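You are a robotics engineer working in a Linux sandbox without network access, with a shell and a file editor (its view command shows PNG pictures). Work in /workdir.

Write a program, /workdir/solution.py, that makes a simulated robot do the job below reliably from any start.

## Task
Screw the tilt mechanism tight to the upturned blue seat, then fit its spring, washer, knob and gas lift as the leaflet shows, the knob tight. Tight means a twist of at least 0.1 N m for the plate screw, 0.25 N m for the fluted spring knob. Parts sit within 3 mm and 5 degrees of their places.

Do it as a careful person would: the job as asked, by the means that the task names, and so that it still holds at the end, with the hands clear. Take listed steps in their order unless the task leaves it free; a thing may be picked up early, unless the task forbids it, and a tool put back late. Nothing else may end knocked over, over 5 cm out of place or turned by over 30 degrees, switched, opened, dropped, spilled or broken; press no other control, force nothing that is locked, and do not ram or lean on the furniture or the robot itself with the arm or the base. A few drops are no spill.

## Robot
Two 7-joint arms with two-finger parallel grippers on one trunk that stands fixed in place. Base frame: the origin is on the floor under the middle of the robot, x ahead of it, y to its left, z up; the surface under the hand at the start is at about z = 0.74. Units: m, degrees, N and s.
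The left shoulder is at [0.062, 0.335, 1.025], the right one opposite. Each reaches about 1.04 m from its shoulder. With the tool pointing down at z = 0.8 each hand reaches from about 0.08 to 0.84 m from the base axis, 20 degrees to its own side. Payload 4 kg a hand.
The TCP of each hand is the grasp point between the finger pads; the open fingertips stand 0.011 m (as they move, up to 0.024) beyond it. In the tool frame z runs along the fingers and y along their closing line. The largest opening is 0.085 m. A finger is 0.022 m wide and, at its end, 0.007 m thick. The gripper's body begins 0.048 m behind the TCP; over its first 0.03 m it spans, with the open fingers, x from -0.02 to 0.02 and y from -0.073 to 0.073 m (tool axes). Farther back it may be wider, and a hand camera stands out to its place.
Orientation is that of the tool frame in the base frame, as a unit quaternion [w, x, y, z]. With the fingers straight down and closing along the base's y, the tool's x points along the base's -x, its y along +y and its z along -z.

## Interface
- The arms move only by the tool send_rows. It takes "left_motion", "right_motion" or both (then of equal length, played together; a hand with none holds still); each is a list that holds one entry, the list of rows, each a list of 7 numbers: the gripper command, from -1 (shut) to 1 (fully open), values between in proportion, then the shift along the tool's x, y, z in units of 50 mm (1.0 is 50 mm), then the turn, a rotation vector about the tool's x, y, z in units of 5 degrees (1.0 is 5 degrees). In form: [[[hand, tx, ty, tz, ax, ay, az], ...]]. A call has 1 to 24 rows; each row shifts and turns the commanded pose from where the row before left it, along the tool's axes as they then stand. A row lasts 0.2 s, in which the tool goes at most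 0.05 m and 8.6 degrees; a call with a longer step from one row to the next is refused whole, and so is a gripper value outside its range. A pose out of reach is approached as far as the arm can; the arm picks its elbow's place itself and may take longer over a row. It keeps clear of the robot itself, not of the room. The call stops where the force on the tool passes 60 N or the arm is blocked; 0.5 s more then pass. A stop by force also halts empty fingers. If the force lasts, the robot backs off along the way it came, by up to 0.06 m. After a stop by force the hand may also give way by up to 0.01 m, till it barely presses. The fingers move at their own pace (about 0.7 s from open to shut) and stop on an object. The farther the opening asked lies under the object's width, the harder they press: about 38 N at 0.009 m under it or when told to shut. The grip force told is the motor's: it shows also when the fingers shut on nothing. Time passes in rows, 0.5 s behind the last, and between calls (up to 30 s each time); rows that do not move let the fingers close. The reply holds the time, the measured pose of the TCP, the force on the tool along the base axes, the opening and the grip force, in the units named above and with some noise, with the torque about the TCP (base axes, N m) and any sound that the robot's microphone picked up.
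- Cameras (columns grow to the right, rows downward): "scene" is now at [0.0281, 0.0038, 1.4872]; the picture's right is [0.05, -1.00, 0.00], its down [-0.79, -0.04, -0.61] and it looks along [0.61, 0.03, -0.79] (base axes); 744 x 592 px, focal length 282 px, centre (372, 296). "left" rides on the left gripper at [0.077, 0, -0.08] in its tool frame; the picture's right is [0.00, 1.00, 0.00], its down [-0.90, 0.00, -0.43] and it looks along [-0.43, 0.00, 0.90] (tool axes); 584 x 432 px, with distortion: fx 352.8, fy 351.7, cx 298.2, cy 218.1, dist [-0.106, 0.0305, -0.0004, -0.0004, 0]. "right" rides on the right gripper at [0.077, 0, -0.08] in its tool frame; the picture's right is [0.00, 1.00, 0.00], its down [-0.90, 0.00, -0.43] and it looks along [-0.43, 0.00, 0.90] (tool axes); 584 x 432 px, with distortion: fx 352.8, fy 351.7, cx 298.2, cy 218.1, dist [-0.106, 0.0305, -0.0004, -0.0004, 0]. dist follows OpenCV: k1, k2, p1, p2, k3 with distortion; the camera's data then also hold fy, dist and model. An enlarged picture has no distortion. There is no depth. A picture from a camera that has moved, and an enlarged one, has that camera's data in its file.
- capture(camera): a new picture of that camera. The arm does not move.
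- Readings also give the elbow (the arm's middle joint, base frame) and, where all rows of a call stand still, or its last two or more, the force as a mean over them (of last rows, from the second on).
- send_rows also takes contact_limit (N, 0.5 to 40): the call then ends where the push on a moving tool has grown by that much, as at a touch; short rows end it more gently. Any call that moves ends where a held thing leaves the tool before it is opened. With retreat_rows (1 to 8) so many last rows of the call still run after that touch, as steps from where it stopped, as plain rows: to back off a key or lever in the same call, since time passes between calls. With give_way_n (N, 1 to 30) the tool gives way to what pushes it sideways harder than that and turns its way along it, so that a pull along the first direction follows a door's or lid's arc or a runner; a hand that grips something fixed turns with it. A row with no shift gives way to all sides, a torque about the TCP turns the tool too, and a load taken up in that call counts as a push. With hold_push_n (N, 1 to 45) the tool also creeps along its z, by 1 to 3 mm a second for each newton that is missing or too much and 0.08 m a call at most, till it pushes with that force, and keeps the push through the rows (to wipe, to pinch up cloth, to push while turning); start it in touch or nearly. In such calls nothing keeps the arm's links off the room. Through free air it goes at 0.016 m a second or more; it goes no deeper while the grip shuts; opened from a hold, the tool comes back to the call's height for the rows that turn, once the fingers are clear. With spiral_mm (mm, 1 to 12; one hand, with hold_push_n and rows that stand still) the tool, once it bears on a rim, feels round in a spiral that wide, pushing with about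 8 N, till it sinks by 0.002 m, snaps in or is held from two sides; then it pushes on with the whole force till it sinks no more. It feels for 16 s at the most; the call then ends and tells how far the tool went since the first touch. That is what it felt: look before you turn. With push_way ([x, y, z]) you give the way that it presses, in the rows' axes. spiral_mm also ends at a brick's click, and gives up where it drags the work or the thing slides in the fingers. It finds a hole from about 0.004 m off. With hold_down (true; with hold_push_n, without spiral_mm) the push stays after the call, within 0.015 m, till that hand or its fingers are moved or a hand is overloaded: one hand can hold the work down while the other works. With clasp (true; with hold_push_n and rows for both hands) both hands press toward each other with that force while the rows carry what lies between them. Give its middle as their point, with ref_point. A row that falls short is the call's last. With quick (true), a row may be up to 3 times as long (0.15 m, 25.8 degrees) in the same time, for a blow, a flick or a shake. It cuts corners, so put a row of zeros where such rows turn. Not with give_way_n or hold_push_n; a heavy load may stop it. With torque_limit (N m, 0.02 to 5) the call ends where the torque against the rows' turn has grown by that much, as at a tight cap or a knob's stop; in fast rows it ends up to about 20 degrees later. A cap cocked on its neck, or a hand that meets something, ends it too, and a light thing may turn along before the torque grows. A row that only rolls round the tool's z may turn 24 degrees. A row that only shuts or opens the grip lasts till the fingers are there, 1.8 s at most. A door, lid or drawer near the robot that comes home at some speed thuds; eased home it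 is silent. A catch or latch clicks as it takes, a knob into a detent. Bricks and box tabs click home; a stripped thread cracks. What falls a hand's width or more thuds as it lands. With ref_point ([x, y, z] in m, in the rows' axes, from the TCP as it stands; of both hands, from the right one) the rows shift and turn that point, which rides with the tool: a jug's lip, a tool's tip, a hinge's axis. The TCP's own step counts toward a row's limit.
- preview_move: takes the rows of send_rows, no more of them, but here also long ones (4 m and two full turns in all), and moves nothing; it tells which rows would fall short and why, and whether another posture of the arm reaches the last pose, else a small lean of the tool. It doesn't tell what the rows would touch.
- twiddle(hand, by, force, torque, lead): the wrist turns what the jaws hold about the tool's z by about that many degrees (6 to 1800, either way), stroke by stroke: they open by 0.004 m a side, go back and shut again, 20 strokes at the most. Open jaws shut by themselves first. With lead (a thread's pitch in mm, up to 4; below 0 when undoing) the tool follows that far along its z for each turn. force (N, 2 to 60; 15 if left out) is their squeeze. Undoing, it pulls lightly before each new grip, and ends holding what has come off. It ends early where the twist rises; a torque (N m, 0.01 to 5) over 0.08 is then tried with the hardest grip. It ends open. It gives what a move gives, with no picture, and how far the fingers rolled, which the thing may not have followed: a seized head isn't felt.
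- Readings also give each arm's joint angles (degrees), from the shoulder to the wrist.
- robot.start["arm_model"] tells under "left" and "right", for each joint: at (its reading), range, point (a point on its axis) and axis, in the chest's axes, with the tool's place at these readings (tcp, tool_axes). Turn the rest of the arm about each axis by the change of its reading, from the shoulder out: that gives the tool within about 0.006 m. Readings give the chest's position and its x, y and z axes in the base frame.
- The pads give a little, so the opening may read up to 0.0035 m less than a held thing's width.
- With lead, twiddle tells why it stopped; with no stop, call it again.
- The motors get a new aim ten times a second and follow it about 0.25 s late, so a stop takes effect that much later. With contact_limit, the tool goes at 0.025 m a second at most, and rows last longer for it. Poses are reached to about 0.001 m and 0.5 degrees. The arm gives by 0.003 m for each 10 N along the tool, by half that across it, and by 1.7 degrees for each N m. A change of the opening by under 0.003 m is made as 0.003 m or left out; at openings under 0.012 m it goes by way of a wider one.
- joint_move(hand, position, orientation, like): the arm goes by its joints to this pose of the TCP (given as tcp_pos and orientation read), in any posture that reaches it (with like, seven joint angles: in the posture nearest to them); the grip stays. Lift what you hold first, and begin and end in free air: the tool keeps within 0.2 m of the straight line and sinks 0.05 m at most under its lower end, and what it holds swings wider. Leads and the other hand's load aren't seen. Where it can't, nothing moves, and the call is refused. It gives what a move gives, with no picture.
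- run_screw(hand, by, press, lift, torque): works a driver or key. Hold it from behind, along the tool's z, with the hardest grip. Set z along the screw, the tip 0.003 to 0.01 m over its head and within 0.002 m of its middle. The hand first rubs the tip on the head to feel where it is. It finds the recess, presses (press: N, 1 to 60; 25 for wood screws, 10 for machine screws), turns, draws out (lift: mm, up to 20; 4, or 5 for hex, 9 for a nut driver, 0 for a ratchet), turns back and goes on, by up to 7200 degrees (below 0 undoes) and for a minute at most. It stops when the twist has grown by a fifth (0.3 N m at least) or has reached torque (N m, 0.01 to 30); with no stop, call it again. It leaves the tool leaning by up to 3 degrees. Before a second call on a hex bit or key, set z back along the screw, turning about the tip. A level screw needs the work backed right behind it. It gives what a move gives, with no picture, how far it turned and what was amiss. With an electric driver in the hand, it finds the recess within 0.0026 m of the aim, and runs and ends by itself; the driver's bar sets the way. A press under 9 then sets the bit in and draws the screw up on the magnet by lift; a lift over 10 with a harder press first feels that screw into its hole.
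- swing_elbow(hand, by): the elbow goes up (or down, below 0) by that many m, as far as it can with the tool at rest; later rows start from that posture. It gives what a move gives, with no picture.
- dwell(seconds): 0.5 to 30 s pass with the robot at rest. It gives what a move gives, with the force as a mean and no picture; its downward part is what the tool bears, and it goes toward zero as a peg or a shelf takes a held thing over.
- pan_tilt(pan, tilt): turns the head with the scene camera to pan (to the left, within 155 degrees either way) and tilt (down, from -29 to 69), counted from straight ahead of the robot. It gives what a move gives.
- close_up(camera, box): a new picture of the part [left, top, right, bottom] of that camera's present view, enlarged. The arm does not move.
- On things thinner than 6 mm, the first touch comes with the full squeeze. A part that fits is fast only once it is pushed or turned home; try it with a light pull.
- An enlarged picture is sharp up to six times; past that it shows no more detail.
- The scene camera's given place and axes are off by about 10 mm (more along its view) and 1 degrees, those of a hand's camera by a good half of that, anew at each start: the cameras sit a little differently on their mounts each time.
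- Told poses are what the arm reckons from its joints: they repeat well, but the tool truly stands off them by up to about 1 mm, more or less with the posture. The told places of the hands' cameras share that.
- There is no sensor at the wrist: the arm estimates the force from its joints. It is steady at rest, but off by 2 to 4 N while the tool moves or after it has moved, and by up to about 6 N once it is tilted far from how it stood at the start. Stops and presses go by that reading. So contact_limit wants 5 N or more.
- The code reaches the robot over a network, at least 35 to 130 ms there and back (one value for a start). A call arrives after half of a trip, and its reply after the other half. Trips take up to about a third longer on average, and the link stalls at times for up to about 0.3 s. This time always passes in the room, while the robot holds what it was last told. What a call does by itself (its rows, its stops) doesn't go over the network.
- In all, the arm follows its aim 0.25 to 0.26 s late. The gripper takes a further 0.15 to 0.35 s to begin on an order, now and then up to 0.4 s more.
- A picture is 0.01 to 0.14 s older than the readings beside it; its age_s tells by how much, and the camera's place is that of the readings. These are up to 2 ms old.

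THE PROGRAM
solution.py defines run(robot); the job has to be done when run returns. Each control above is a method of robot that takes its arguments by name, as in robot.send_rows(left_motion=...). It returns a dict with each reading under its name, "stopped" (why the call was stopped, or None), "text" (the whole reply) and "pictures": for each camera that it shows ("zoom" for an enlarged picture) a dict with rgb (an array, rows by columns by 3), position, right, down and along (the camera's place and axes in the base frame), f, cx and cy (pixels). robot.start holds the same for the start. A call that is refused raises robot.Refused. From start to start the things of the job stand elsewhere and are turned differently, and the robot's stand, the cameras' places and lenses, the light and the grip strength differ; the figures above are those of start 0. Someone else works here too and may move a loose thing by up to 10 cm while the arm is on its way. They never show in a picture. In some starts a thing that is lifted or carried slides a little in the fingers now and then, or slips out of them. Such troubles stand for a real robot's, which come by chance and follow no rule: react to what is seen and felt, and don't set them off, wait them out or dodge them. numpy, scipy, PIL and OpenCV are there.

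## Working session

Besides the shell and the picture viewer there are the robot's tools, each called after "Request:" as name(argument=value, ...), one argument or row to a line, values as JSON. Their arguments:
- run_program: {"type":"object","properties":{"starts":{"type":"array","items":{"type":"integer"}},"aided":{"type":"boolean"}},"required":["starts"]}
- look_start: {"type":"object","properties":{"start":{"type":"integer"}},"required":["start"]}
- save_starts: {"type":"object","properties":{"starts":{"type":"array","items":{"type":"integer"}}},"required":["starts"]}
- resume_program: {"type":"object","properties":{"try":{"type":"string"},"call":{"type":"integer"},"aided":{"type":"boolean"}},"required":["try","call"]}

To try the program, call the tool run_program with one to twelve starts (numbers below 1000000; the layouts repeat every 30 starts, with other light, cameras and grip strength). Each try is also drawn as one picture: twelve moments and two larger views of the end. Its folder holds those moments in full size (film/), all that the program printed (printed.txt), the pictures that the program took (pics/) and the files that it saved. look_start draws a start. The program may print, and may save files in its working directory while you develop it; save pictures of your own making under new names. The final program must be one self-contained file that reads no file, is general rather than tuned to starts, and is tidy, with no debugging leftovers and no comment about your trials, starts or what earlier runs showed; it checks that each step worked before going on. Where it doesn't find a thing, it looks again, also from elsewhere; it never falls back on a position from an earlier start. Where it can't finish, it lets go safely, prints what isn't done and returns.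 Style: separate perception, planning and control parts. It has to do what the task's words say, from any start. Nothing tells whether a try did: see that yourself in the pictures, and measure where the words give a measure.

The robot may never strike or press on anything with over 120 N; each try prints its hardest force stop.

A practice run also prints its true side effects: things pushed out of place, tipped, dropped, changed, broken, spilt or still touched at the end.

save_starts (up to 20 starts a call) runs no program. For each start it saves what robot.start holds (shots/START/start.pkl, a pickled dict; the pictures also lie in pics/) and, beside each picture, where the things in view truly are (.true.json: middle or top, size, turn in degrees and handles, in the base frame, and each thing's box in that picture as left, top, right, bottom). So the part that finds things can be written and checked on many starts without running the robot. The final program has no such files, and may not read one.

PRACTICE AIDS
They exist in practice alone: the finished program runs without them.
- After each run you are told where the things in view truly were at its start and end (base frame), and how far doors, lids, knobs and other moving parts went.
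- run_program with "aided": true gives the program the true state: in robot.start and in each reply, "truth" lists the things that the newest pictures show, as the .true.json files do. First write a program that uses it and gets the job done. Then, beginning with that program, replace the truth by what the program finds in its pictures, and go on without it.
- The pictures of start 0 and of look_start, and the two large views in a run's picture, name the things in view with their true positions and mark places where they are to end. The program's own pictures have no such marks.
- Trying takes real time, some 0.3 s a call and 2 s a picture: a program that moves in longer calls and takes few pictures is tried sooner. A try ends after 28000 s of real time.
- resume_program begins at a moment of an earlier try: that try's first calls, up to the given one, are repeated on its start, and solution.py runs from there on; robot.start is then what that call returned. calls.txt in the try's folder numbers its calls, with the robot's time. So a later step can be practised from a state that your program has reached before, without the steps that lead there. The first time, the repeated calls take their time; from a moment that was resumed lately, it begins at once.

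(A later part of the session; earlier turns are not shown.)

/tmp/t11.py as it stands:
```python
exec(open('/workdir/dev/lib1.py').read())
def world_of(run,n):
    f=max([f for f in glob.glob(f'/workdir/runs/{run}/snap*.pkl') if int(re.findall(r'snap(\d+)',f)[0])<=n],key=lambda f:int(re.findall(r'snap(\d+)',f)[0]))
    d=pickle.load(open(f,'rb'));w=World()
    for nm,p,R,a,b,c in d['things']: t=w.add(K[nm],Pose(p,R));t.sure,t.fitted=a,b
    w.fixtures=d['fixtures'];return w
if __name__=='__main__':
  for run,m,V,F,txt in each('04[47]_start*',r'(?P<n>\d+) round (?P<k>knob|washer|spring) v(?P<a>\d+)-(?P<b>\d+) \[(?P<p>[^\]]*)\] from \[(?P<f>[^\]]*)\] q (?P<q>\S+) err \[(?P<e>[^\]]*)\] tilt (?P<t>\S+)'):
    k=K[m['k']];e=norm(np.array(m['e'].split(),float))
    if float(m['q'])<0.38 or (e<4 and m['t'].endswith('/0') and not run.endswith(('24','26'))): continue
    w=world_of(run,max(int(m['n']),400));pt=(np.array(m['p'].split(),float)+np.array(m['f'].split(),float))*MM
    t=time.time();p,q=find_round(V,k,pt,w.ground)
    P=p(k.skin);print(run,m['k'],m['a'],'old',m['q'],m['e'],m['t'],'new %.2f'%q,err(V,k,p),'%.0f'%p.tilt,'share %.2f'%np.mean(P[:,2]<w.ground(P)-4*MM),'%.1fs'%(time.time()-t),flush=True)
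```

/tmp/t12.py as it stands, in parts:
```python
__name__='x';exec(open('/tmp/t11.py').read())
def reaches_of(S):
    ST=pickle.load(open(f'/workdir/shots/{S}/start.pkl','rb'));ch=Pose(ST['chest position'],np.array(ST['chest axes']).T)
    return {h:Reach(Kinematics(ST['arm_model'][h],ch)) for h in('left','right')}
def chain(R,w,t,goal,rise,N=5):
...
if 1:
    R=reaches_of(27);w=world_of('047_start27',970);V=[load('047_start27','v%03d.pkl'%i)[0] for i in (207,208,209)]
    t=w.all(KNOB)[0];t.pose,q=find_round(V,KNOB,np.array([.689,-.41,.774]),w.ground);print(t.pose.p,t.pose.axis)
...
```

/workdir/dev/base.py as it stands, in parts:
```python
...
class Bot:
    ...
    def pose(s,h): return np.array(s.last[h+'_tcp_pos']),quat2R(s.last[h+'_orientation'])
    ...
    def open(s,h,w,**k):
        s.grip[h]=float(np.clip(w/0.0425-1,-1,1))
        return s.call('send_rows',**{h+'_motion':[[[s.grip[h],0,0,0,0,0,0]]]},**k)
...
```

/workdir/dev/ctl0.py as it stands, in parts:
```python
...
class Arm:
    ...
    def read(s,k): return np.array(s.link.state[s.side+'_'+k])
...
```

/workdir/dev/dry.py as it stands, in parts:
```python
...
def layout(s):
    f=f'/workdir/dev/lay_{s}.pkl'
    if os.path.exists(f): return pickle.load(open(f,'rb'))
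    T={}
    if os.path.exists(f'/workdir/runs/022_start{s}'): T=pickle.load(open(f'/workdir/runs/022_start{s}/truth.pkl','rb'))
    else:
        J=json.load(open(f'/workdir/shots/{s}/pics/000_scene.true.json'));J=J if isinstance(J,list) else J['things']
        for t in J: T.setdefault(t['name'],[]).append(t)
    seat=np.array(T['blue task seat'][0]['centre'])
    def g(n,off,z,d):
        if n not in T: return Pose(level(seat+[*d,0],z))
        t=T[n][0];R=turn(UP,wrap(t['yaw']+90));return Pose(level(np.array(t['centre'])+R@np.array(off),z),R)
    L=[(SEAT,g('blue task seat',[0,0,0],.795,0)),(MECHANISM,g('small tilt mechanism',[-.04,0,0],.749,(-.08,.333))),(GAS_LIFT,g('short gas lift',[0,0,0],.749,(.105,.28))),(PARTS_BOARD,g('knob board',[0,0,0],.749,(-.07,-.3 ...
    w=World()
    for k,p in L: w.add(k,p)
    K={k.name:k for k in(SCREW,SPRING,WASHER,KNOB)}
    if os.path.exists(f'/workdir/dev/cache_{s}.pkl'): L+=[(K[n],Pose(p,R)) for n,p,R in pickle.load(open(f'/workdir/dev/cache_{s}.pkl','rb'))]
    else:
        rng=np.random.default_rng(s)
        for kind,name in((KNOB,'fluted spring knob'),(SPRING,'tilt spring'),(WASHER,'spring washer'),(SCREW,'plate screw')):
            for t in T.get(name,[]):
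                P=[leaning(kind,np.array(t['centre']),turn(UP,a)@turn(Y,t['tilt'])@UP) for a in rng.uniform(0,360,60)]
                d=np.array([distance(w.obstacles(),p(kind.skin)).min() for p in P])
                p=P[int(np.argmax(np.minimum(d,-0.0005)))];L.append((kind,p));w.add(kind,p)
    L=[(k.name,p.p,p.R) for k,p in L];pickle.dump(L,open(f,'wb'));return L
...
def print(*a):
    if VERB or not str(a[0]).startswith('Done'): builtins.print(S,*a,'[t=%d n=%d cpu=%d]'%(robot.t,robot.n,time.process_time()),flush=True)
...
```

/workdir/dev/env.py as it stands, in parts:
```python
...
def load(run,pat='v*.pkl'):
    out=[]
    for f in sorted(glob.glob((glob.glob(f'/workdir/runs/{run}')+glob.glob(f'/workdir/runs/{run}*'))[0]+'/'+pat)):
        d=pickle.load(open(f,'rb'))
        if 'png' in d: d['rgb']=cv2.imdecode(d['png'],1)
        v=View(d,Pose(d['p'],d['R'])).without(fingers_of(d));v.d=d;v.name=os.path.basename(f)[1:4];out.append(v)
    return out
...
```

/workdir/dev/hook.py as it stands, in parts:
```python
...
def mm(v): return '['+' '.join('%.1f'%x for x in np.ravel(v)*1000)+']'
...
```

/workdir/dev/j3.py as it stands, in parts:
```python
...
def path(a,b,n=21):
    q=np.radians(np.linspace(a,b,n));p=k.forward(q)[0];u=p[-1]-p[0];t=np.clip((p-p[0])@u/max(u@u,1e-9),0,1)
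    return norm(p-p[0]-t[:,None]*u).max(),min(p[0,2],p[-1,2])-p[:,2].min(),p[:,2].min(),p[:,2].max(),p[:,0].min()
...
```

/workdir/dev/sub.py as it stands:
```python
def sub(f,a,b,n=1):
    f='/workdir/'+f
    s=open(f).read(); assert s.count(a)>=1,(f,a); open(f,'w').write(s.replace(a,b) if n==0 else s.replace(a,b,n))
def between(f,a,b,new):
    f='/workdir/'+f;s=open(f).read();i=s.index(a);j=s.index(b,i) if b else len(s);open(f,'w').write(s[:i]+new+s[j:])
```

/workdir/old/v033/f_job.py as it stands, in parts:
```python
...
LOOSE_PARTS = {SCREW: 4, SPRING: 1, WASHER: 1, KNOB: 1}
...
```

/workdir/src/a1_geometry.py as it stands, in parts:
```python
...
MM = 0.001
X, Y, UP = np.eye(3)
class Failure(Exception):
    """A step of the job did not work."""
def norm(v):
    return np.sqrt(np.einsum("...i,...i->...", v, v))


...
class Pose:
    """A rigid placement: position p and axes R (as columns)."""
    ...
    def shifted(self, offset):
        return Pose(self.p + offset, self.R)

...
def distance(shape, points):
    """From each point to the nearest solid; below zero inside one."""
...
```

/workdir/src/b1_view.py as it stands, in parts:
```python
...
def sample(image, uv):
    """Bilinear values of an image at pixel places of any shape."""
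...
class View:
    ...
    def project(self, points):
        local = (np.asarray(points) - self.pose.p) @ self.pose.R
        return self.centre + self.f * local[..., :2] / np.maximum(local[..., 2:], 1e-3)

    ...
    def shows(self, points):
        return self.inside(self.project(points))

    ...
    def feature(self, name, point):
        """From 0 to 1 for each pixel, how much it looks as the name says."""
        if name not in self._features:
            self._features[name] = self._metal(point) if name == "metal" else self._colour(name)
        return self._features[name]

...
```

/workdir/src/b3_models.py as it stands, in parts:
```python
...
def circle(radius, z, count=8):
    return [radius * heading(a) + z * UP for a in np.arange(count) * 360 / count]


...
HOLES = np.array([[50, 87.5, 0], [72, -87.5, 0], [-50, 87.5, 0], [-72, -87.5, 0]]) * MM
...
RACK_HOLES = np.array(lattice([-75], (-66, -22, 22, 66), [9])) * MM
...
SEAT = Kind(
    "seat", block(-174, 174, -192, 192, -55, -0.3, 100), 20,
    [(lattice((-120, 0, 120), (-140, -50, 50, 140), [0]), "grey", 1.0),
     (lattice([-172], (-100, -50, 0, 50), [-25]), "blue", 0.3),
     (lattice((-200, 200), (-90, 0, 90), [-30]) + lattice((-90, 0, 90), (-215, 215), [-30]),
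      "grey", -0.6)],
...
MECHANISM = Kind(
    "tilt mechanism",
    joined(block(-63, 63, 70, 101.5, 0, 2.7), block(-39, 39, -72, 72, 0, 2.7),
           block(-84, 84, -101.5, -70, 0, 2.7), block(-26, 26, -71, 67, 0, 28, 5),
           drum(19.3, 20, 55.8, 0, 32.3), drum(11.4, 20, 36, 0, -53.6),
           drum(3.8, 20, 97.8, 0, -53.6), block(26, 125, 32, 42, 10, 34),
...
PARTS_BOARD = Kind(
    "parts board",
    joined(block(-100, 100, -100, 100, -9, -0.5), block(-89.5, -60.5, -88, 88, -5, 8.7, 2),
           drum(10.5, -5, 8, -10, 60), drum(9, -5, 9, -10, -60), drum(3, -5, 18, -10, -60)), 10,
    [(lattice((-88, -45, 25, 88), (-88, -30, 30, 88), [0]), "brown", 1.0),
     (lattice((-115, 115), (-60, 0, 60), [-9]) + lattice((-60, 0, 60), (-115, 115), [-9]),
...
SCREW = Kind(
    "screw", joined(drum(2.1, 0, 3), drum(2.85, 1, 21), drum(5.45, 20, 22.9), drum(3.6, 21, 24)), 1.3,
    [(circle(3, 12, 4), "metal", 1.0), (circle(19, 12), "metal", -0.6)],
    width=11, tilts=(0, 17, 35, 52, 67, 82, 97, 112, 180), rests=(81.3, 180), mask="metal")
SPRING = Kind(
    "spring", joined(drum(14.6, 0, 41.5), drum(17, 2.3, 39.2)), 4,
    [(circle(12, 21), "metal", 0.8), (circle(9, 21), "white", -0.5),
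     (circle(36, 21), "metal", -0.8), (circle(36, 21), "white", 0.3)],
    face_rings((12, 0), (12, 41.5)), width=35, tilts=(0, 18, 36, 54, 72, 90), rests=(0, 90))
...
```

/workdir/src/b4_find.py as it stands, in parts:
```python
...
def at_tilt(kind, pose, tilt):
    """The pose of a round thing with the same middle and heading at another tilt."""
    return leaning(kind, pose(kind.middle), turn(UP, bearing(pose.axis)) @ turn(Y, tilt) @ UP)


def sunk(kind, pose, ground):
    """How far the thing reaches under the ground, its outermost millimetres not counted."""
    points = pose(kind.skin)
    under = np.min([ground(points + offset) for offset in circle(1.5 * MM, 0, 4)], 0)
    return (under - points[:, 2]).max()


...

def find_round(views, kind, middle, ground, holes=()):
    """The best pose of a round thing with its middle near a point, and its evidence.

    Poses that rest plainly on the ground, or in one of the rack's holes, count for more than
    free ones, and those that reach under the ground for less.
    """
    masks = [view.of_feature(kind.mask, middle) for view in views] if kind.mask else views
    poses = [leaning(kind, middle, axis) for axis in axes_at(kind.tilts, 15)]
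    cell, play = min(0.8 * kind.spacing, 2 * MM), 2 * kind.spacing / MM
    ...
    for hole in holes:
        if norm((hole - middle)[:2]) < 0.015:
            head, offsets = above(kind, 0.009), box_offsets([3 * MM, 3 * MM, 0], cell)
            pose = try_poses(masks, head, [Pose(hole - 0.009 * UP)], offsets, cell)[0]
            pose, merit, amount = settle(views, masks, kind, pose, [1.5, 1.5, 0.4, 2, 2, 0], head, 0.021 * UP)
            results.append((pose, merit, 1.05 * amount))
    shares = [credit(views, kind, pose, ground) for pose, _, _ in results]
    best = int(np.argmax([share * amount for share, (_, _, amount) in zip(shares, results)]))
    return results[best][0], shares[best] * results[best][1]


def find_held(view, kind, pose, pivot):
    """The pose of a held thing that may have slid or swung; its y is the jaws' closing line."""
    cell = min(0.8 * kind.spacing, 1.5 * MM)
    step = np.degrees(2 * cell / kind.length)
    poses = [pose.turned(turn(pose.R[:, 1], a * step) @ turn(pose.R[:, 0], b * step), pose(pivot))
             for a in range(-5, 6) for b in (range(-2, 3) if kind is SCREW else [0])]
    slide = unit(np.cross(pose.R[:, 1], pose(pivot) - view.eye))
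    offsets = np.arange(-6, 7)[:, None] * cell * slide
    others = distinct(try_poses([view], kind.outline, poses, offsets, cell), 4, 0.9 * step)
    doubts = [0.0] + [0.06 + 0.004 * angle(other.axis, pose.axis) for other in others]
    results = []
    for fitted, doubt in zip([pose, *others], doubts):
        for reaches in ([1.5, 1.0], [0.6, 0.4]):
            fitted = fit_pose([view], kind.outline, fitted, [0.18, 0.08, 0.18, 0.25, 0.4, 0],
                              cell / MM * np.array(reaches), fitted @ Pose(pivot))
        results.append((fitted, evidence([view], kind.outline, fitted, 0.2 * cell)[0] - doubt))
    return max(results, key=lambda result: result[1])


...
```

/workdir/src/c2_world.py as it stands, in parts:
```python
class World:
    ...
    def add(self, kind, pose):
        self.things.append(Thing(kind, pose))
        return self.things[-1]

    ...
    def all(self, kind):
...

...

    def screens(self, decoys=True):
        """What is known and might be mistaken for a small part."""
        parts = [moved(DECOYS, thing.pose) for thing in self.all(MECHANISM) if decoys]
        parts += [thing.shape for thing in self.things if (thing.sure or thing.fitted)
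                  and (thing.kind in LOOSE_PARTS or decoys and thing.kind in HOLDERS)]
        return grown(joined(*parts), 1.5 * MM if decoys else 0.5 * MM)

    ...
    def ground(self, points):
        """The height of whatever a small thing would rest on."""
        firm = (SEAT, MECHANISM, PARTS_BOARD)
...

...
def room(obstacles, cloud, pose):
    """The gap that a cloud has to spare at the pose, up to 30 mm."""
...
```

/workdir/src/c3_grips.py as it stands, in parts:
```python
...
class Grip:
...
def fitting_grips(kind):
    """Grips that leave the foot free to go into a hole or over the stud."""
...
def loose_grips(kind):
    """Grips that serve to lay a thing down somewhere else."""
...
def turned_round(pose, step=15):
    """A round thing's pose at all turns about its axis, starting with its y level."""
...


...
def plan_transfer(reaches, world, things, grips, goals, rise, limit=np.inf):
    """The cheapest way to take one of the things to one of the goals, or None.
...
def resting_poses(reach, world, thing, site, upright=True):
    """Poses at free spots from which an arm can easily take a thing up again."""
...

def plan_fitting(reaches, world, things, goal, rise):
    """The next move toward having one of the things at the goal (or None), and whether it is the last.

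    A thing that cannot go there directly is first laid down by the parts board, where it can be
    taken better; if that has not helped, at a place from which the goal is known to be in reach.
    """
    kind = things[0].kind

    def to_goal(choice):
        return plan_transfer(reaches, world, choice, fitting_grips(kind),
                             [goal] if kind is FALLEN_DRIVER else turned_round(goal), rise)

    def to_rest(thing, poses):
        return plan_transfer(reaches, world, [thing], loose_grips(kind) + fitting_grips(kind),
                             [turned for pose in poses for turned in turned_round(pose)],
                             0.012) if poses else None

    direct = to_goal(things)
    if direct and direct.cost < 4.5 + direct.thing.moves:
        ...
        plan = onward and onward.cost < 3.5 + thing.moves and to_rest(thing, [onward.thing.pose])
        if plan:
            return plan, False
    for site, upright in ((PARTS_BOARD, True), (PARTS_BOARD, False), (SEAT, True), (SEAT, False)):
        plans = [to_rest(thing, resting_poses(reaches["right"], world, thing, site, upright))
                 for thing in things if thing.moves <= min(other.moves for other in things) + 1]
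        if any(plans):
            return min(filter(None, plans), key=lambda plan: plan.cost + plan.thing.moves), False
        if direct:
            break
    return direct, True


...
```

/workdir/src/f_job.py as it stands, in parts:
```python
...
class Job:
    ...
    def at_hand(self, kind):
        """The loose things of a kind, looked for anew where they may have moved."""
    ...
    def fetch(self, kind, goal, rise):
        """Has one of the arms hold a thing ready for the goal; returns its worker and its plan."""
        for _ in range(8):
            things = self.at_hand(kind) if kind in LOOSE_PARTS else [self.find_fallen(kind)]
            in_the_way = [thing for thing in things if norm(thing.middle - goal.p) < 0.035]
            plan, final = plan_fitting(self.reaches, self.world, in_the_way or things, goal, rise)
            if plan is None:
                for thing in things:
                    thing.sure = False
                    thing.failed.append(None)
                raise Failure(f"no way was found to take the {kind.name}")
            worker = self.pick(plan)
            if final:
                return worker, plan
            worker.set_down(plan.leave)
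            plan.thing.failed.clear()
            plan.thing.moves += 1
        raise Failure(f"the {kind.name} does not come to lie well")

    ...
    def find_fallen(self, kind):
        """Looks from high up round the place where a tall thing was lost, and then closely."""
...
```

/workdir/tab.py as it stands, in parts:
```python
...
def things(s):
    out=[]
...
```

View /workdir/pics/s.png

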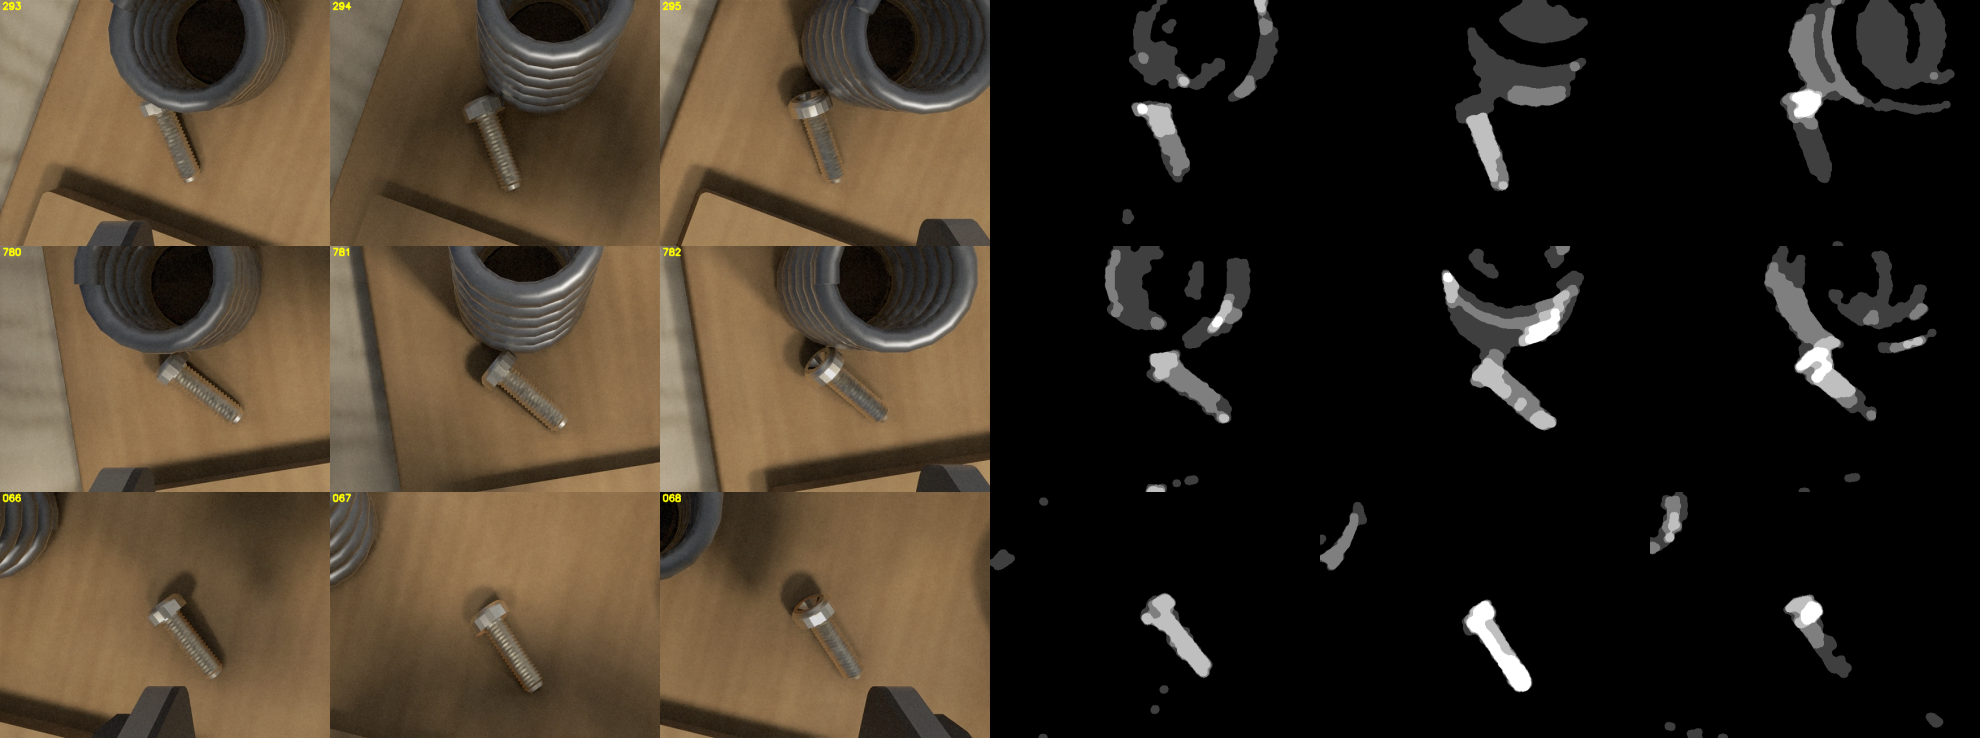

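```bash
cd /workdir && ls runs | sed 's/_start.*//' | sort | uniq -c | tail -8; for r in 044 045 046 047 048; do cat runs/${r}_start*/out.txt 2>/dev/null | grep -c 'round screw'; done; cat dev/env.py | head -60; df -h /workdir | tail -1
```

```text
      1 041
      1 042
      1 043
     12 044
      4 045
      4 046
     12 047
     12 048
909
0
0
1932
644
import pickle,sys,glob,json,os,time
for _f in sorted(glob.glob('/workdir/src/[a-c]*.py')): exec(compile(open(_f).read(),_f,'exec'))
np.set_printoptions(precision=4,suppress=True,linewidth=170)
def toolpose(o,h,z=None):
    w,x,y,zz=o[h+'_orientation']; T=Pose(o[h+'_tcp_pos'],Rotation.from_quat([x,y,zz,w]).as_matrix())
    if z is not None: T=Pose(T.p,camera_pose(z).R@MOUNT.R.T)
    return T
def draw(view,outline=None,col=(255,0,0),im=None,gamma=0.6,r=1):
    if im is None: im=np.ascontiguousarray((255*(view.rgb/255.)**gamma).astype(np.uint8))
    if outline is not None:
        for u,v in view.project(np.atleast_2d(outline)[:,:3]):
            if abs(u)<5000 and abs(v)<5000: cv2.circle(im,(int(round(u*8)),int(round(v*8))),8*r,col,-1,cv2.LINE_AA,3)
    return im
def show(ims,cols=3,w=584,name='s'):
    ims=[cv2.resize(i,(w,int(i.shape[0]*w/i.shape[1])),interpolation=cv2.INTER_AREA) for i in ims];h=max(i.shape[0] for i in ims)
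    W=np.zeros((h*((len(ims)+cols-1)//cols),w*cols,3),np.uint8)
    for k,i in enumerate(ims): W[k//cols*h:k//cols*h+i.shape[0],k%cols*w:k%cols*w+w]=i if i.ndim==3 else i[...,None]
    cv2.imwrite(f'/workdir/pics/{name}.png',W[...,::-1])
def label(im,t): cv2.putText(im,str(t),(4,16),0,0.55,(255,255,0),2); return im
def load(run,pat='v*.pkl'):
    out=[]
    for f in sorted(glob.glob((glob.glob(f'/workdir/runs/{run}')+glob.glob(f'/workdir/runs/{run}*'))[0]+'/'+pat)):
        d=pickle.load(open(f,'rb'))
        if 'png' in d: d['rgb']=cv2.imdecode(d['png'],1)
        v=View(d,Pose(d['p'],d['R'])).without(fingers_of(d));v.d=d;v.name=os.path.basename(f)[1:4];out.append(v)
    return out
def sheet(V,cols=4,w=480,gamma=0.7): show([label(draw(v,gamma=gamma),v.name+' '+v.d['tag']) for v in V],cols,w)

def fingers_of(d):
    if d.get('mount') is None: return ()
    T=Pose(d['p'],d['R'])@Pose(*d['mount']).inverse();r=d['readings']
    side=min(('left','right'),key=lambda h:norm(T.p-r[h+'_tcp_pos']))
    d['tool']=T;d['side']=side;d['opening']=r[side+'_opening']
    return moved(joined(*finger_shapes(r[side+'_opening'])),T)
def truth_of(run): return pickle.load(open(f'/workdir/runs/{run}/truth.pkl','rb'))
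/dev/vda        252G   12G   70G  15% /
```

```bash
cd /workdir && cat > /tmp/t22.py <<'E'
__name__='x';exec(open('/tmp/t11.py').read())
import random
part=int(sys.argv[1]);out=[]
rec=[]
old_credit=credit
def credit(views,kind,pose,ground):
    def masked(points):
        return [sample(view.feature(kind.mask, pose.p), view.project(points))[view.shows(points)] for view in views]
    axis = pose(np.linspace(0.08, 0.92, 11)[:, None] * kind.length * UP)
    rec.append((masked(axis[axis[:, 2] > ground(axis)]),masked(pose(kind.middle + np.array(circle(0.8 * kind.width, MM, 12)))),sunk(kind,pose,ground),pose(kind.middle),pose.tilt))
    return old_credit(views,kind,pose,ground)
src=open('/workdir/src/b4_find.py').read()
f=src[src.index('def find_round'):src.index('def find_held')].replace('return results[best][0], shares[best] * results[best][1]','return [(m,a) for _,m,a in results]')
exec(f)
pat=r'(?P<n>\d+) round (?P<k>screw) v(?P<a>\d+)-(?P<b>\d+) \[(?P<p>[^\]]*)\] from \[(?P<f>[^\]]*)\] q (?P<q>\S+) err \[(?P<e>[^\]]*)\] tilt (?P<t>\S+)'
jobs=[];random.seed(1)
for dd in sorted(glob.glob('/workdir/runs/04[478]_start*')):
    run=os.path.basename(dd);seen=set()
    for m in re.finditer(pat,open(dd+'/out.txt').read()):
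        e=np.array(m['e'].split(),float);true=norm(e[:2])<8
        if m['a'] in seen and not true: continue
        seen.add(m['a'])
        if true or float(m['q'])>0.03 or random.random()<0.22: jobs.append((run,m))
print(len(jobs),flush=True)
for run,m in jobs[part::2]:
    try:
        V=[load(run,'v%03d.pkl'%i)[0] for i in range(int(m['a']),int(m['b'])+1)]
        w=world_of(run,max(int(m['n']),400));pt=(np.array(m['p'].split(),float)+np.array(m['f'].split(),float))*MM
    except Exception as ex: continue
    rec.clear()
    res=find_round(V,SCREW,pt,w.ground,w.all(PARTS_BOARD)[0].pose(RACK_HOLES))
    T=[t for t in V[0].d['truth'] or [] if t['name']=='plate screw']
    out.append(dict(run=run,a=m['a'],q=float(m['q']),e=m['e'],t=m['t'],pt=pt,res=res,rec=list(rec),T=[t['centre'] for t in T]))
pickle.dump(out,open(f'/tmp/screwset{part}.pkl','wb'))
E
(OMP_NUM_THREADS=1 python3 /tmp/t22.py 0 > /tmp/o0.txt 2>&1 &) ; (OMP_NUM_THREADS=1 python3 /tmp/t22.py 1 > /tmp/o1.txt 2>&1 &) ; sleep 20; cat /tmp/o0.txt; cat /tmp/t12.py; ls runs/048_start55/snap* | tr '\n' ' '; grep -n "Mishap\|Done" runs/048_start55/out.txt
```

```text
782
__name__='x';exec(open('/tmp/t11.py').read())
def reaches_of(S):
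    ST=pickle.load(open(f'/workdir/shots/{S}/start.pkl','rb'));ch=Pose(ST['chest position'],np.array(ST['chest axes']).T)
    return {h:Reach(Kinematics(ST['arm_model'][h],ch)) for h in('left','right')}
def chain(R,w,t,goal,rise,N=5):
    out=[]
    for i in range(N):
        plan,final=plan_fitting(R,w,[t],goal,rise)
        if plan is None: return out+['NONE']
        p=plan.leave@plan.grip.tool.inverse()
        out.append('%s %.1f %s t%.0f'%(plan.side[0],plan.cost,'F' if final else mm(p.p),p.tilt))
        if final: return out
        t.pose=p;t.moves+=1
    return out+['LOOP']
if 1:
    R=reaches_of(27);w=world_of('047_start27',970);V=[load('047_start27','v%03d.pkl'%i)[0] for i in (207,208,209)]
    t=w.all(KNOB)[0];t.pose,q=find_round(V,KNOB,np.array([.689,-.41,.774]),w.ground);print(t.pose.p,t.pose.axis)
    goal=Pose(w.all(MECHANISM)[0].pose(level(STUD_TOP,0.0835)))
    print(chain(R,w,t,goal,0.03))
    rng=np.random.default_rng(0);seat=w.all(SEAT)[0].pose
    for kind,tilts,z in ((KNOB,(0,90,180,130,60,110),0.0835),(SPRING,(90,),0.028),(WASHER,(0,20),0.0695)):
      t=w.all(kind)[0];keep=t.pose,t.fitted
      if kind is WASHER: w.things.remove(w.all(KNOB)[0])
      if kind is SPRING: w.all(WASHER)[0].pose=Pose([.5,-.5,.74]);w.all(KNOB)[0].pose=Pose([.5,-.6,.74])
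      for i in range(30 if kind is KNOB else 12):
        while 1:
            spot=seat([rng.uniform(-.19,.15),rng.uniform(-.5,.4),0]);spot[2]=w.ground(spot)
            p=leaning(kind,spot,turn(UP,rng.uniform(0,360))@turn(Y,tilts[i%len(tilts)])@UP);p=p.shifted((spot[2]-p(kind.skin)[:,2].min())*UP)
            if spot[2]<.8 and distance(w.obstacles(t),p(kind.skin)).min()>-0.001: break
        t.pose=p;t.moves=0;print(kind.name,mm(seat.inverse()(t.middle)),'%.0f'%p.tilt,'%.0f'%bearing(p.axis),chain(R,w,t,Pose(w.all(MECHANISM)[0].pose(level(STUD_TOP,z))),0.112-z),flush=True)
      t.pose=keep[0] if kind is not KNOB else t.pose
runs/048_start55/snap426.pkl runs/048_start55/snap60.pkl runs/048_start55/snap616.pkl 8:60 ## Done: finding the parts. t=74
29:201 ## Mishap: the left arm fell short by 2 mm. t=253
59:426 ## Done: putting the mechanism on the seat. t=521
84:616 ## Done: finding the small parts. t=681
96:706 ## Mishap: the mechanism has slid. t=782
165:1138 ## Mishap: the right arm was stopped: stopped in row 2 (right hand): the held thing left the tool; the commanded pose is now the measured one. t=1293
469:2764 ## Mishap: no screw was found. t=3234
488:2927 ## Mishap: no way was found to take the screw. t=3372
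591:3602 ## Mishap: no screw was found. t=4084
593:3608 ## Mishap: no screw was found. t=4092
595:3615 ## Mishap: no screw was found. t=4097
597:3622 ## Mishap: no screw was found. t=4102
```

```bash
cd /workdir && cat > /tmp/t23.py <<'E'
__name__='x';exec(open('/tmp/t12.py').read().split('if 1:')[0])
ls=sorted(os.listdir('/workdir/shots'));print(ls)
R=reaches_of(25);w=world_of('048_start55',970)
for t in w.things: print(t.kind.name,mm(t.middle),t.fitted,t.sure)
V=[load('048_start55','v%03d.pkl'%i)[0] for i in (780,781,782)]
for t in w.all(SCREW): w.things.remove(t)
p,q=find_round(V,SCREW,np.array([.5395,-.1566,.7511]),w.ground);print(p.p,p.axis,p.tilt,q)
for tilt in (59,81):
    pose=at_tilt(SCREW,p,tilt)
    if tilt==81: pose=pose.shifted((np.median(w.ground(pose(SCREW.skin)))-pose(SCREW.skin)[:,2].min())*UP)
    t=w.add(SCREW,pose);print(mm(t.middle),'gap',distance(w.all(SPRING)[0].shape,pose(SCREW.skin)).min())
    goal=Pose(w.all(MECHANISM)[0].pose(HOLES[2]-0.006*UP))
    t0=time.time();print(chain(R,w,t,goal,0.024),time.time()-t0)
    w.things.remove(t)
E
python3 /tmp/t23.py; sed -n 484,490p runs/048_start55/out.txt
```

```text
['0', '1', '10', '11', '12', '13', '14', '15', '16', '17', '18', '19', '2', '20', '21', '22', '23', '24', '25', '26', '27', '28', '29', '3', '4', '5', '6', '7', '8', '9']
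seat [647.2 104.0 767.1] True True
tilt mechanism [647.2 104.2 843.6] True True
gas lift [753.6 385.4 872.0] False True
parts board [577.2 -218.8 753.5] False True
electric driver [764.9 -171.5 856.0] False True
knob [631.6 -219.2 769.8] False True
washer [566.9 -279.7 761.3] False True
screw [598.3 -334.5 742.9] False True
screw [518.5 -326.2 743.8] False True
screw [547.5 -218.3 751.3] False True
screw [502.2 -152.9 761.6] False True
spring [566.8 -159.4 769.8] False True
[ 0.53  -0.165  0.75 ] [0.7394 0.656  0.1513] 81.2999853634219 0.17832929564379504
[538.8 -157.2 751.9] gap 0.000698572
['NONE'] 5.737162351608276
[538.8 -157.2 753.0] gap 0.00016787648
['NONE'] 5.591768026351929
2904 round screw v769-771 [762.3 -278.1 825.9] from [-8.8 -8.9 -10.9] q 0.00 err [222.3 -121.1 72.9] tilt 70/81
2904 round screw v769-771 [756.4 -269.4 820.3] from [5.9 -8.7 5.6] q 0.00 err [216.4 -112.4 67.3] tilt 52/81
2927 round screw v780-782 [539.5 -156.6 751.1] from [6.0 6.6 2.4] q 0.31 err [-0.5 0.4 -1.9] tilt 59/81
2927 round screw v780-782 [538.8 -157.2 751.8] from [0.7 0.6 -0.7] q 0.18 err [-1.2 -0.2 -1.2] tilt 81/81
2927 ## Mishap: no way was found to take the screw. t=3372
2936  flat v783-784 [-0.1 0.2 0.0] -0.04 q 0.80
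2948 round screw v785-787 [538.9 -156.6 751.3] from [0.6 0.1 2.7] q 0.17 err [-1.1 0.4 -1.7] tilt 67/81
```

```bash
cd /workdir && sed -n 300,336p src/f_job.py; grep -n -B6 -A6 "no way was found" runs/048_start53/out.txt | cut -c1-170; cat /tmp/o0.txt /tmp/o1.txt
```

```text
        if mechanism.sure:
            return
        pose, merit = find_flat(self.over_holes(mechanism), mechanism.pose, plate_edges)
        if merit < 0.55:
            views = self.nearest(mechanism.middle).survey(
                mechanism.middle, 0.33, [(0.05, 0.02), (-0.05, 0.02)], [()], subject=mechanism)
            pose, merit = find_level(views, MECHANISM, mechanism.pose, 0.11, 15, by_colour=False)
        if len(self.screws) < 2 and (merit < 0.42 or norm(pose(HOLES) - mechanism.pose(HOLES)).max() > 0.004):
            mechanism.fitted = False
            raise Failure("the mechanism has slid")
        if merit < 0.35:
            raise Failure("the seat is not where it was")
        self.world.shift_work(pose @ mechanism.pose.inverse())
        mechanism.sure = True

    def carry_mechanism(self, goal):
        """Lifts the mechanism to the goal; it is slid if a screw stands in it or it is hard to reach."""
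        mechanism = self.mechanism
        level_way = abs(goal.p[2] - mechanism.pose.p[2]) < 0.01
        side, grip = plan_carry(self.reaches, self.world.obstacles(),
                                MECHANISM_GRIPS + SOCKET_GRIPS * int(level_way), mechanism.pose, goal)
        worker = self.use(side)
        take, leave = mechanism.pose @ grip.tool, goal @ grip.tool
        worker.travel(take.shifted(0.09 * UP), [take, leave.shifted(0.03 * UP), leave])
        _, merit = find_near([worker.arm.look()], MECHANISM.outline, mechanism.pose, [4, 4, 0], 1.2)
        if merit < 0.3:
            mechanism.sure = False
            raise Failure("the tilt mechanism is not where it was")
        worker.take(mechanism, grip, take)
        if self.screws or grip in SOCKET_GRIPS:
            worker.slide(goal, HOLES[min(self.screws, default=0)])
        else:
            worker.arm.shift(0.012 * UP, pace=0.15, within=5 * MM)
            worker.set_down(goal @ worker.held.inverse(), HOLES)
        mechanism.pose = Pose(level(mechanism.pose.p, goal.p[2]), turn(UP, mechanism.pose.yaw))

    def seat_under(self, views):
91-533   lower to [790.1] foot [789.5 16.2 790.4] F [ 0.5 -0.6 -0.3]
92-533   insert True taps 1  -7.7 foot-mouth [-0.7 -0.3 -7.7]
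93-543   joint_move right [ 22  14   1  83 -16  62  40]
94-548  near find_hole v90-91 [1.0 -1.0 -0.0] q 0.85
95-548  near screw_height v90-91 [-1.7 -0.4 -0.0] q 0.77
96-548 screw 1 [-12.0] askew [1.5]
97:548 ## Mishap: no way was found to take the screw. t=658
98-559  flat v92-93 [-0.1 0.2 0.0] -0.04 q 0.83
99-571 round screw v94-96 [542.6 -230.1 743.6] from [-0.0 0.1 1.9] q 0.41 err [-0.4 -0.1 -0.4] tilt 81/81
100:571 ## Mishap: no way was found to take the screw. t=687
101-583  flat v97-98 [0.0 -0.3 0.0] -0.19 q 0.82
102-586   joint_move right [-29  21 -50  82  20  60 -10]
103-593 round screw v99-101 [543.0 -230.3 744.0] from [-0.5 0.2 1.5] q 0.34 err [0.0 -0.3 0.0] tilt 81/81
104-593 plan right screw [543.0 -230.3 744.0] rest cost 5.4 0 0 w [24.5]
105-598  near pick v102-102 [-0.5 0.5 -0.3] q 0.39
106-603  took screw op [24.9] off [-0.0 -0.3 0.2] F [ 1.9 -0.8 -1.3]
782
782
```

```bash
cd /workdir && cat dev/hook.py | head -150; cat dev/sum.sh; cat build.sh
```

```text
# ---------------- dev hook ----------------
import pickle,time,traceback,sys,os,builtins
np.set_printoptions(precision=4,suppress=True,linewidth=200);cv2.setNumThreads(1)
TRACE=open('trace.txt','w');OUT=open('out.txt','w');NV=[0];LINK=[None];JOB=[None];TR={}
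def P(*a): builtins.print('%d'%getattr(LINK[0],'n',0),*a,file=OUT,flush=True)
def print(*a):
    P('##',*a,'t=%d'%LINK[0].readings['time_s'])
    if str(a[0]).startswith('Done'): snap(a[0])
    else:
        e=sys.exc_info()[1]
        if e and not isinstance(e,Failure): P(traceback.format_exc())
        builtins.print(*a);MIS[0]+=1
        if MIS[0]>=MIS[1]: JOB[0].stand_clear=lambda:None;raise SystemExit_()
class SystemExit_(Exception): pass
MIS=[0,9]
def mm(v): return '['+' '.join('%.1f'%x for x in np.ravel(v)*1000)+']'
def extra(o):
    return [l[:160] for l in o['text'].split('\n') if l.strip() and not l.startswith(('time_s','left_','right_','chest','head pan','left joints','right joints'))]
_call=Link.call
def call(s,control,**k):
    LINK[0]=s;s.n=getattr(s,'n',0)+1
    try: o=_call(s,control,**k)
    except Failure as e: P('  refused',str(e)[:60],'like' in k and (np.round(s.readings[k['hand']+'_joint angles']).astype(int),np.round(k['like']).astype(int)));raise
    if 'left_tcp_pos' in o:
        h=k.get('hand') or ('left' if 'left_motion' in k else 'right')
        builtins.print(s.n,'%.1f'%o['time_s'],control,h[0],len(k.get(h+'_motion',[[]])[0]),{a:b for a,b in k.items() if not a.endswith('motion') and a not in('like','orientation','position','hand','push_way')} or '',mm(o[h+'_tcp_pos']),'F',o[h+'_contact_force'],'T',o[h+'_wrist_torque'],'op',mm(o[h+'_opening']),str(o['stopped'] or '')[:40],file=TRACE,flush=True)
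    if o.get('truth'):
        s.truth=o['truth']
    if control=='preview_move':
        if 'would fall short' in str(o): P('  preview',str(o['text'])[:150].replace('\n',' '))
    elif control not in('close_up','capture'):
        e=[x for x in extra(o) if 'heard' in x or 'stop' not in x.lower()[:12]]
        if control=='joint_move': P('  joint_move',k['hand'],np.round(o[k['hand']+'_joint angles']).astype(int))
        if (o['stopped'] and not 'contact_limit' in k) or any('heard' in x for x in e) or (o['stopped'] and 'left the' in o['stopped']): P('  ',control,str(o['stopped'])[:150],[x for x in e if 'heard' in x])
    return o
Link.call=call
NAMES={'seat':'blue task seat','tilt mechanism':'small tilt mechanism','parts board':'knob board','electric driver':'electric cross screwdriver','gas lift':'short gas lift','screw':'plate screw','spring':'tilt spring','washer':'spring washer','knob':'fluted spring knob'}
def true(name): return [t for t in getattr(LINK[0],'truth',None) or [] if t['name']==NAMES.get(name,name)]
def vs(kind,pose):
    c=pose(kind.middle+(0.04*X if kind is MECHANISM else 0));T=true(kind.name)
    if not T: return 'no truth'
    t=min(T,key=lambda t:norm(c-t['centre']));return 'err %s tilt %.0f/%s'%(mm(c-t['centre']),pose.tilt,t.get('tilt'))
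def keep(view,tag,**k):
    NV[0]+=1;s=LINK[0];view.name=NV[0]
    pickle.dump(dict(png=cv2.imencode('.png',view.rgb.astype(np.uint8))[1],f=view.f,cx=view.centre[0]+.5,cy=view.centre[1]+.5,p=view.pose.p,R=view.pose.R,tag=tag,n=s.n,truth=getattr(s,'truth',None),
      readings={a:b for a,b in s.readings.items() if a not in('pictures','truth','text','arm_model')},**k),open(f'v{NV[0]:03d}.pkl','wb'))
    return view
_look=Arm.look
def look(s,point=None,half=0.05):
    f=sys._getframe(1)
    while f.f_code.co_name in('_shoot','<listcomp>','survey','try_survey','wrapped'): f=f.f_back
    return keep(_look(s,point,half),s.side[0]+' '+f.f_code.co_name,mount=(s.mount.p,s.mount.R),point=point)
Arm.look=look
def spy(owner,name,after=None,before=None):
    f=owner[name] if isinstance(owner,dict) else getattr(owner,name)
    def wrapped(*a,**k):
        if before: before(*a,**k)
        r=f(*a,**k)
        if after: after(r,*a,**k)
        return r
    if isinstance(owner,dict): owner[name]=wrapped
    else: setattr(owner,name,wrapped)
G=globals();FITS=[]
def vn(views): return 'v%d-%d'%(views[0].name,views[-1].name)
def fit(views,outline,pose,guess=None):
    for v in views: FITS.append((v.name,placed(outline(pose.inverse()(v.eye)),pose)[:,:3].astype(np.float32),guess and (guess.p,guess.R),(pose.p,pose.R)))
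    pickle.dump(FITS,open('fits.pkl','wb'))
def pitch_of(t): return round(np.degrees(np.arcsin(-t.R[2,0])))
spy(G,'find_mount',lambda r,*a:P('mount',mm(r[0].p-MOUNT.p),'%.2f'%r[1]))
spy(G,'find_level',lambda r,V,k,g,h,y,o=None,**kw:(fit(V,o or k.outline,r[0],g),P('level',k.name,vn(V),mm(r[0].p),'%.1f'%r[0].yaw,'q %.2f'%r[1],vs(k,r[0]))))
spy(G,'find_round',lambda r,V,k,m,*a,**kw:(fit(V,k.outline,r[0],Pose(m)),P('round',k.name,vn(V),mm(r[0](k.middle)),'from',mm(m-r[0](k.middle)),'q %.2f'%r[1],vs(k,r[0]))))
spy(G,'find_near',lambda r,V,o,p,*a:P(' near: no views') if not V else (fit(V,o,r[0],p),P(' near',sys._getframe(2).f_code.co_name,vn(V),mm(r[0].p-p.p),'q %.2f'%r[1])))
spy(G,'find_held',lambda r,v,k,p,pv:HUSH[0] or (fit([v],k.outline,r[0],p),P(' held',k.name,vn([v]),'foot',mm(r[0].p-p.p),'turn %.1f'%angle(r[0].axis,p.axis),'q %.2f'%r[1],vs(k,r[0]))))
spy(G,'find_sunk',lambda r,v,k,p:(fit([v],k.outline,r[0],p),P(' sunk',k.name,vn([v]),'foot',mm(r[0].p-p.p),'q %.2f'%r[1],vs(k,r[0]))))
spy(G,'plan_fitting',lambda r,*a:r[0] and P('plan',r[0].side,r[0].thing.kind.name,mm(r[0].thing.middle),'final' if r[1] else 'rest','cost %.1f'%r[0].cost,pitch_of(r[0].take),pitch_of(r[0].leave),'w',mm(r[0].grip.width)))
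spy(Worker,'take',lambda r,s,t,g,tool:P(' took',t.kind.name,'op',mm(s.arm.opening),'off',mm(s.arm.pose.p-tool.p),'F',s.arm.force))
LOW={}
spy(Worker,'lower',lambda r,s,z,*a:LOW.update(n=LOW['n']+1) if 'n' in LOW else P('  lower to',mm(z),'foot',mm(s.foot),'F',s.arm.force))
spy(Worker,'insert',lambda r,s,m,d,e,h,*a:P('  insert',r,'taps',TAPS.pop('n',0),TAPS.pop('z',''),'foot-mouth',mm(s.foot-m)),lambda s,m,*a:TAPS.update(n=0,z='',m=m,w=s))
TAPS={}
spy(Arm,'feel',lambda r,s,o,l=6,v=0:TAPS.update(n=TAPS['n']+1,z=TAPS['z']+' %.1f'%((TAPS['w'].foot-TAPS['m'])[2]*1000)) if 'n' in TAPS and v==0.004 else 0)
spy(Job,'measure',lambda r,s,t,*o:P('measure',t.kind.name,'v%d'%NV[0],mm(t.pose.p),'%.2f'%t.pose.yaw,vs(t.kind,t.pose)))
spy(Job,'screw_height',lambda r,s,V,i:P('screw',i,r[0] and mm(r[0]),'askew',mm(r[1])))
spy(G,'find_flat',lambda r,V,g,o,f=None:(fit(V,o,r[0],g),P(' flat',vn(V),mm(r[0].p-g.p),'%.2f'%(r[0].yaw-g.yaw),'q %.2f'%r[1])))
spy(G,'find_weave',lambda r,b,s,V,m:P(' weave',r and (mm(r.p-s.p),'miss',mm(((r.inverse()@m)(HOLES)-HOLES)[:,:2]))))
spy(Worker,'set_down',lambda r,s,*a:P('  set down, lowerings',LOW.pop('n',0)),lambda *a:LOW.update(n=0))
spy(Job,'proud',lambda r,s,t,f:P('inspect',t.kind.name,mm(r),vs(t.kind,t.pose)))
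spy(Worker,'drive',lambda r,s,h:P('  drive',r,'seat',[(t['centre'],t['yaw']) for t in true('seat')]))
spy(Worker,'reseat',lambda r,s,t,f,rise:P('  reseat (upright) rise',rise))
SI=open('sight.txt','w')
def _si(r,V,k,*a):
    if k in LOOSE_PARTS or k in FALLEN.values():
        for p,sc in r:
            T=true(k.name);builtins.print(k.name,vn(V),'%.3f'%sc,'%.0f'%(1e3*min([norm((p(k.middle)-t['centre'])[:2]) for t in T],default=1)),mm(p.p),file=SI,flush=True)
spy(G,'likely_poses',_si)
def tip_err(pose):
    T=[t for t in getattr(LINK[0],'truth',None) or [] if t['name']=='electric cross screwdriver shaft']
    return 'tip err %s axis err %.1f'%(mm(pose.p-T[0]['pivot']),angle(pose.axis,T[0]['axis'])) if T else ''
spy(G,'find_bit',lambda r,V,p,pv:(fit(V,DRIVER.outline,r[0],p),P(' bit',vn(V),mm(r[0].p-p.p),'q %.2f'%r[1],tip_err(r[0]))))
HUSH=[0]
spy(G,'find_slid',lambda r,v,k,p,pv:(HUSH.__setitem__(0,0),P(' slid',k.name,vn([v]),'foot',mm(r[0].p-p.p),'turn %.1f'%angle(r[0].axis,p.axis),'q %.2f'%r[1])),lambda *a:HUSH.__setitem__(0,1))
spy(G,'find_lying',lambda r,V,k,b,w:(fit(V,k.outline,r[0]),P('lying',k.name,vn(V),mm(r[0](BODY)),'from',mm(b-r[0](BODY)),'way %.0f/%.0f'%(bearing(r[0].axis),w),'q %.2f'%r[1],vs(k,r[0]),tip_err(r[0]) if k is FALLEN_DRIVER else '')))
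spy(Worker,'wind',lambda r,s,*a:P('  wind',r))
spy(Job,'__init__',lambda r,s,robot:(JOB.__setitem__(0,s),LINK.__setitem__(0,s.link)))
def snap(tag):
    j=JOB[0];K={k.name:k for k in list(globals().values())[::-1] if isinstance(k,Kind)};I=j.world.things.index
    pickle.dump(dict(n=j.link.n,things=[(t.kind.name,t.pose.p,t.pose.R,t.sure,t.fitted,t.moves) for t in j.world.things],fixtures=j.world.fixtures,screws={i:I(t) for i,t in j.screws.items()},
        arms={s:(w.arm.mount.p,w.arm.mount.R,w.parked,w.arm.asked) for s,w in j.workers.items()},left=LEFT[0]),open('snap%d.pkl'%j.link.n,'wb'))
LEFT=[None];RESUME=None
_steps=Job.steps
def steps(j):
    S=_steps(j)
    if RESUME:
        d=pickle.load(open(RESUME[0],'rb'));K={k.name:k for k in list(globals().values())[::-1] if isinstance(k,Kind)}
        for n,p,R,a,b,c in d['things']: t=j.world.add(K[n],Pose(p,R));t.sure,t.fitted,t.moves=a,b or (n=='tilt mechanism' and RESUME[1]>1),c
        j.tray=Pose([j.world.things[0].pose.p[0]-.08,j.world.things[0].pose.p[1]+.333,BOARD_TOP]);j.seat,j.mechanism,j.lift,j.board,j.driver=j.world.things[:5];j.world.fixtures=d['fixtures'];j.screws={i:j.world.things[k] for i,k in d['screws'].items()}
        for s,(p,R,pk,ask) in d['arms'].items(): w=j.workers[s];w.arm.mount=Pose(p,R);w.parked=pk;w.arm.asked=ask
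        S=S[RESUME[1]:];j.link.n=d['n']
    return S[:STOP[0]]
STOP=[None];Job.steps=steps
_run=run
def run(robot):
    try: _run(robot)
    except SystemExit_: pass
    except Exception: P(traceback.format_exc());raise
#!/bin/bash
# usage: sum.sh RUN
cd /workdir; for d in $(ls -d runs/$1_start* | sort -t t -k3 -n); do echo "== $d: $(grep -c refused $d/out.txt) refused, $(grep -c '  joint_move' $d/out.txt) swings, $(grep -c 'took tilt' $d/out.txt) carries, $(grep -c 'round.* q 0.[01]' $d/out.txt) false looks, drives $(grep '  drive' $d/out.txt | awk '{printf substr($3,1,1)}'), taps $(grep '  insert' $d/out.txt | awk '{printf "%s%s ",substr($3,1,1),$5}')"; grep "## [MGW]\|Traceback\|upright\|thud\|left the" $d/out.txt | cut -c1-130 | head -${2:-9}; tail -1 $d/out.txt | cut -c1-100; done
#!/bin/bash
# usage: build.sh [extra files...]
cd /workdir; cat src/[a-z]*.py "$@" > solution.py; python3 -m py_compile solution.py && wc -l solution.py
python3 dev/names.py
```

```bash
cd /workdir && cat > /tmp/e1.py <<'E'
exec(open('/workdir/dev/sub.py').read())
sub('src/c3_grips.py','''def plan_fitting(reaches, world, things, goal, rise):
''','''def plan_resting(reaches, world, thing, poses):
    """The cheapest way to lay a thing down at one of the poses, or None."""
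    goals = [turned for pose in poses for turned in turned_round(pose)]
    return plan_transfer(reaches, world, [thing], loose_grips(thing.kind) + fitting_grips(thing.kind),
                         goals, 0.012) if poses else None


def plan_clearing(reaches, world, thing):
    """A move that lays aside a small part which crowds the thing, or None."""
    for other, site in itertools.product(world.neighbours(thing), (PARTS_BOARD, SEAT)):
        poses = resting_poses(reaches["right"], world, other, site)
        plan = plan_resting(reaches, world, other,
                            [pose for pose in poses if norm(pose.p - thing.middle) > 0.07])
        if plan:
            return plan
    return None


def plan_fitting(reaches, world, things, goal, rise):
''')
sub('src/c3_grips.py','''    def to_rest(thing, poses):
        return plan_transfer(reaches, world, [thing], loose_grips(kind) + fitting_grips(kind),
                             [turned for pose in poses for turned in turned_round(pose)],
                             0.012) if poses else None

    direct''','''    to_rest = functools.partial(plan_resting, reaches, world)
    direct''')
sub('src/c3_grips.py','''        if direct:
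            break
    return direct, True
''','''        if direct:
            return direct, True
    return next(filter(None, (plan_clearing(reaches, world, thing) for thing in things)), None), False
''')
sub('src/c3_grips.py','''    taken better; if that has not helped, at a place from which the goal is known to be in reach.
''','''    taken better; if that has not helped, at a place from which the goal is known to be in reach.
    Where it cannot be taken at all, its neighbours have to make room.
''')
sub('src/c2_world.py','''    def screens(self''','''    def neighbours(self, thing):
        """The loose small parts that lie close to a thing, the nearest first."""
        gaps = {other: distance(other.shape, thing.pose(thing.kind.skin)).min() for other in self.things
                if other.kind in LOOSE_PARTS and not other.fitted and other is not thing}
        return sorted((other for other in gaps if gaps[other] < 0.03), key=gaps.get)

    def screens(self''')
sub('src/f_job.py','''            things = self.at_hand(kind) if kind in LOOSE_PARTS else [self.find_fallen(kind)]
''','''            things = self.at_hand(kind) if kind in LOOSE_PARTS else [self.find_fallen(kind)]
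''')
sub('src/f_job.py','''                for thing in things:
                    thing.sure = False
                    thing.failed.append(None)
                raise Failure(f"no way was found to take the {kind.name}")
''','''                for thing in things:
                    thing.sure = False
                    thing.failed.append(None)
                raise Failure(f"no way was found to take the {kind.name}")
            if not plan.thing.sure and plan.thing not in things:
                self.at_hand(plan.thing.kind)
                continue
''')
E
python3 /tmp/e1.py; python3 /tmp/t23.py | tail -4
```

```text
[538.8 -157.2 751.9] gap 0.000698572
['r 0.2 [577.1 -378.8 740.0] t0', 'r 0.7 F t0'] 7.534033536911011
[538.8 -157.2 753.0] gap 0.00016787648
['r 0.2 [577.1 -378.8 740.0] t0', 'r 0.7 F t0'] 8.36331033706665
```

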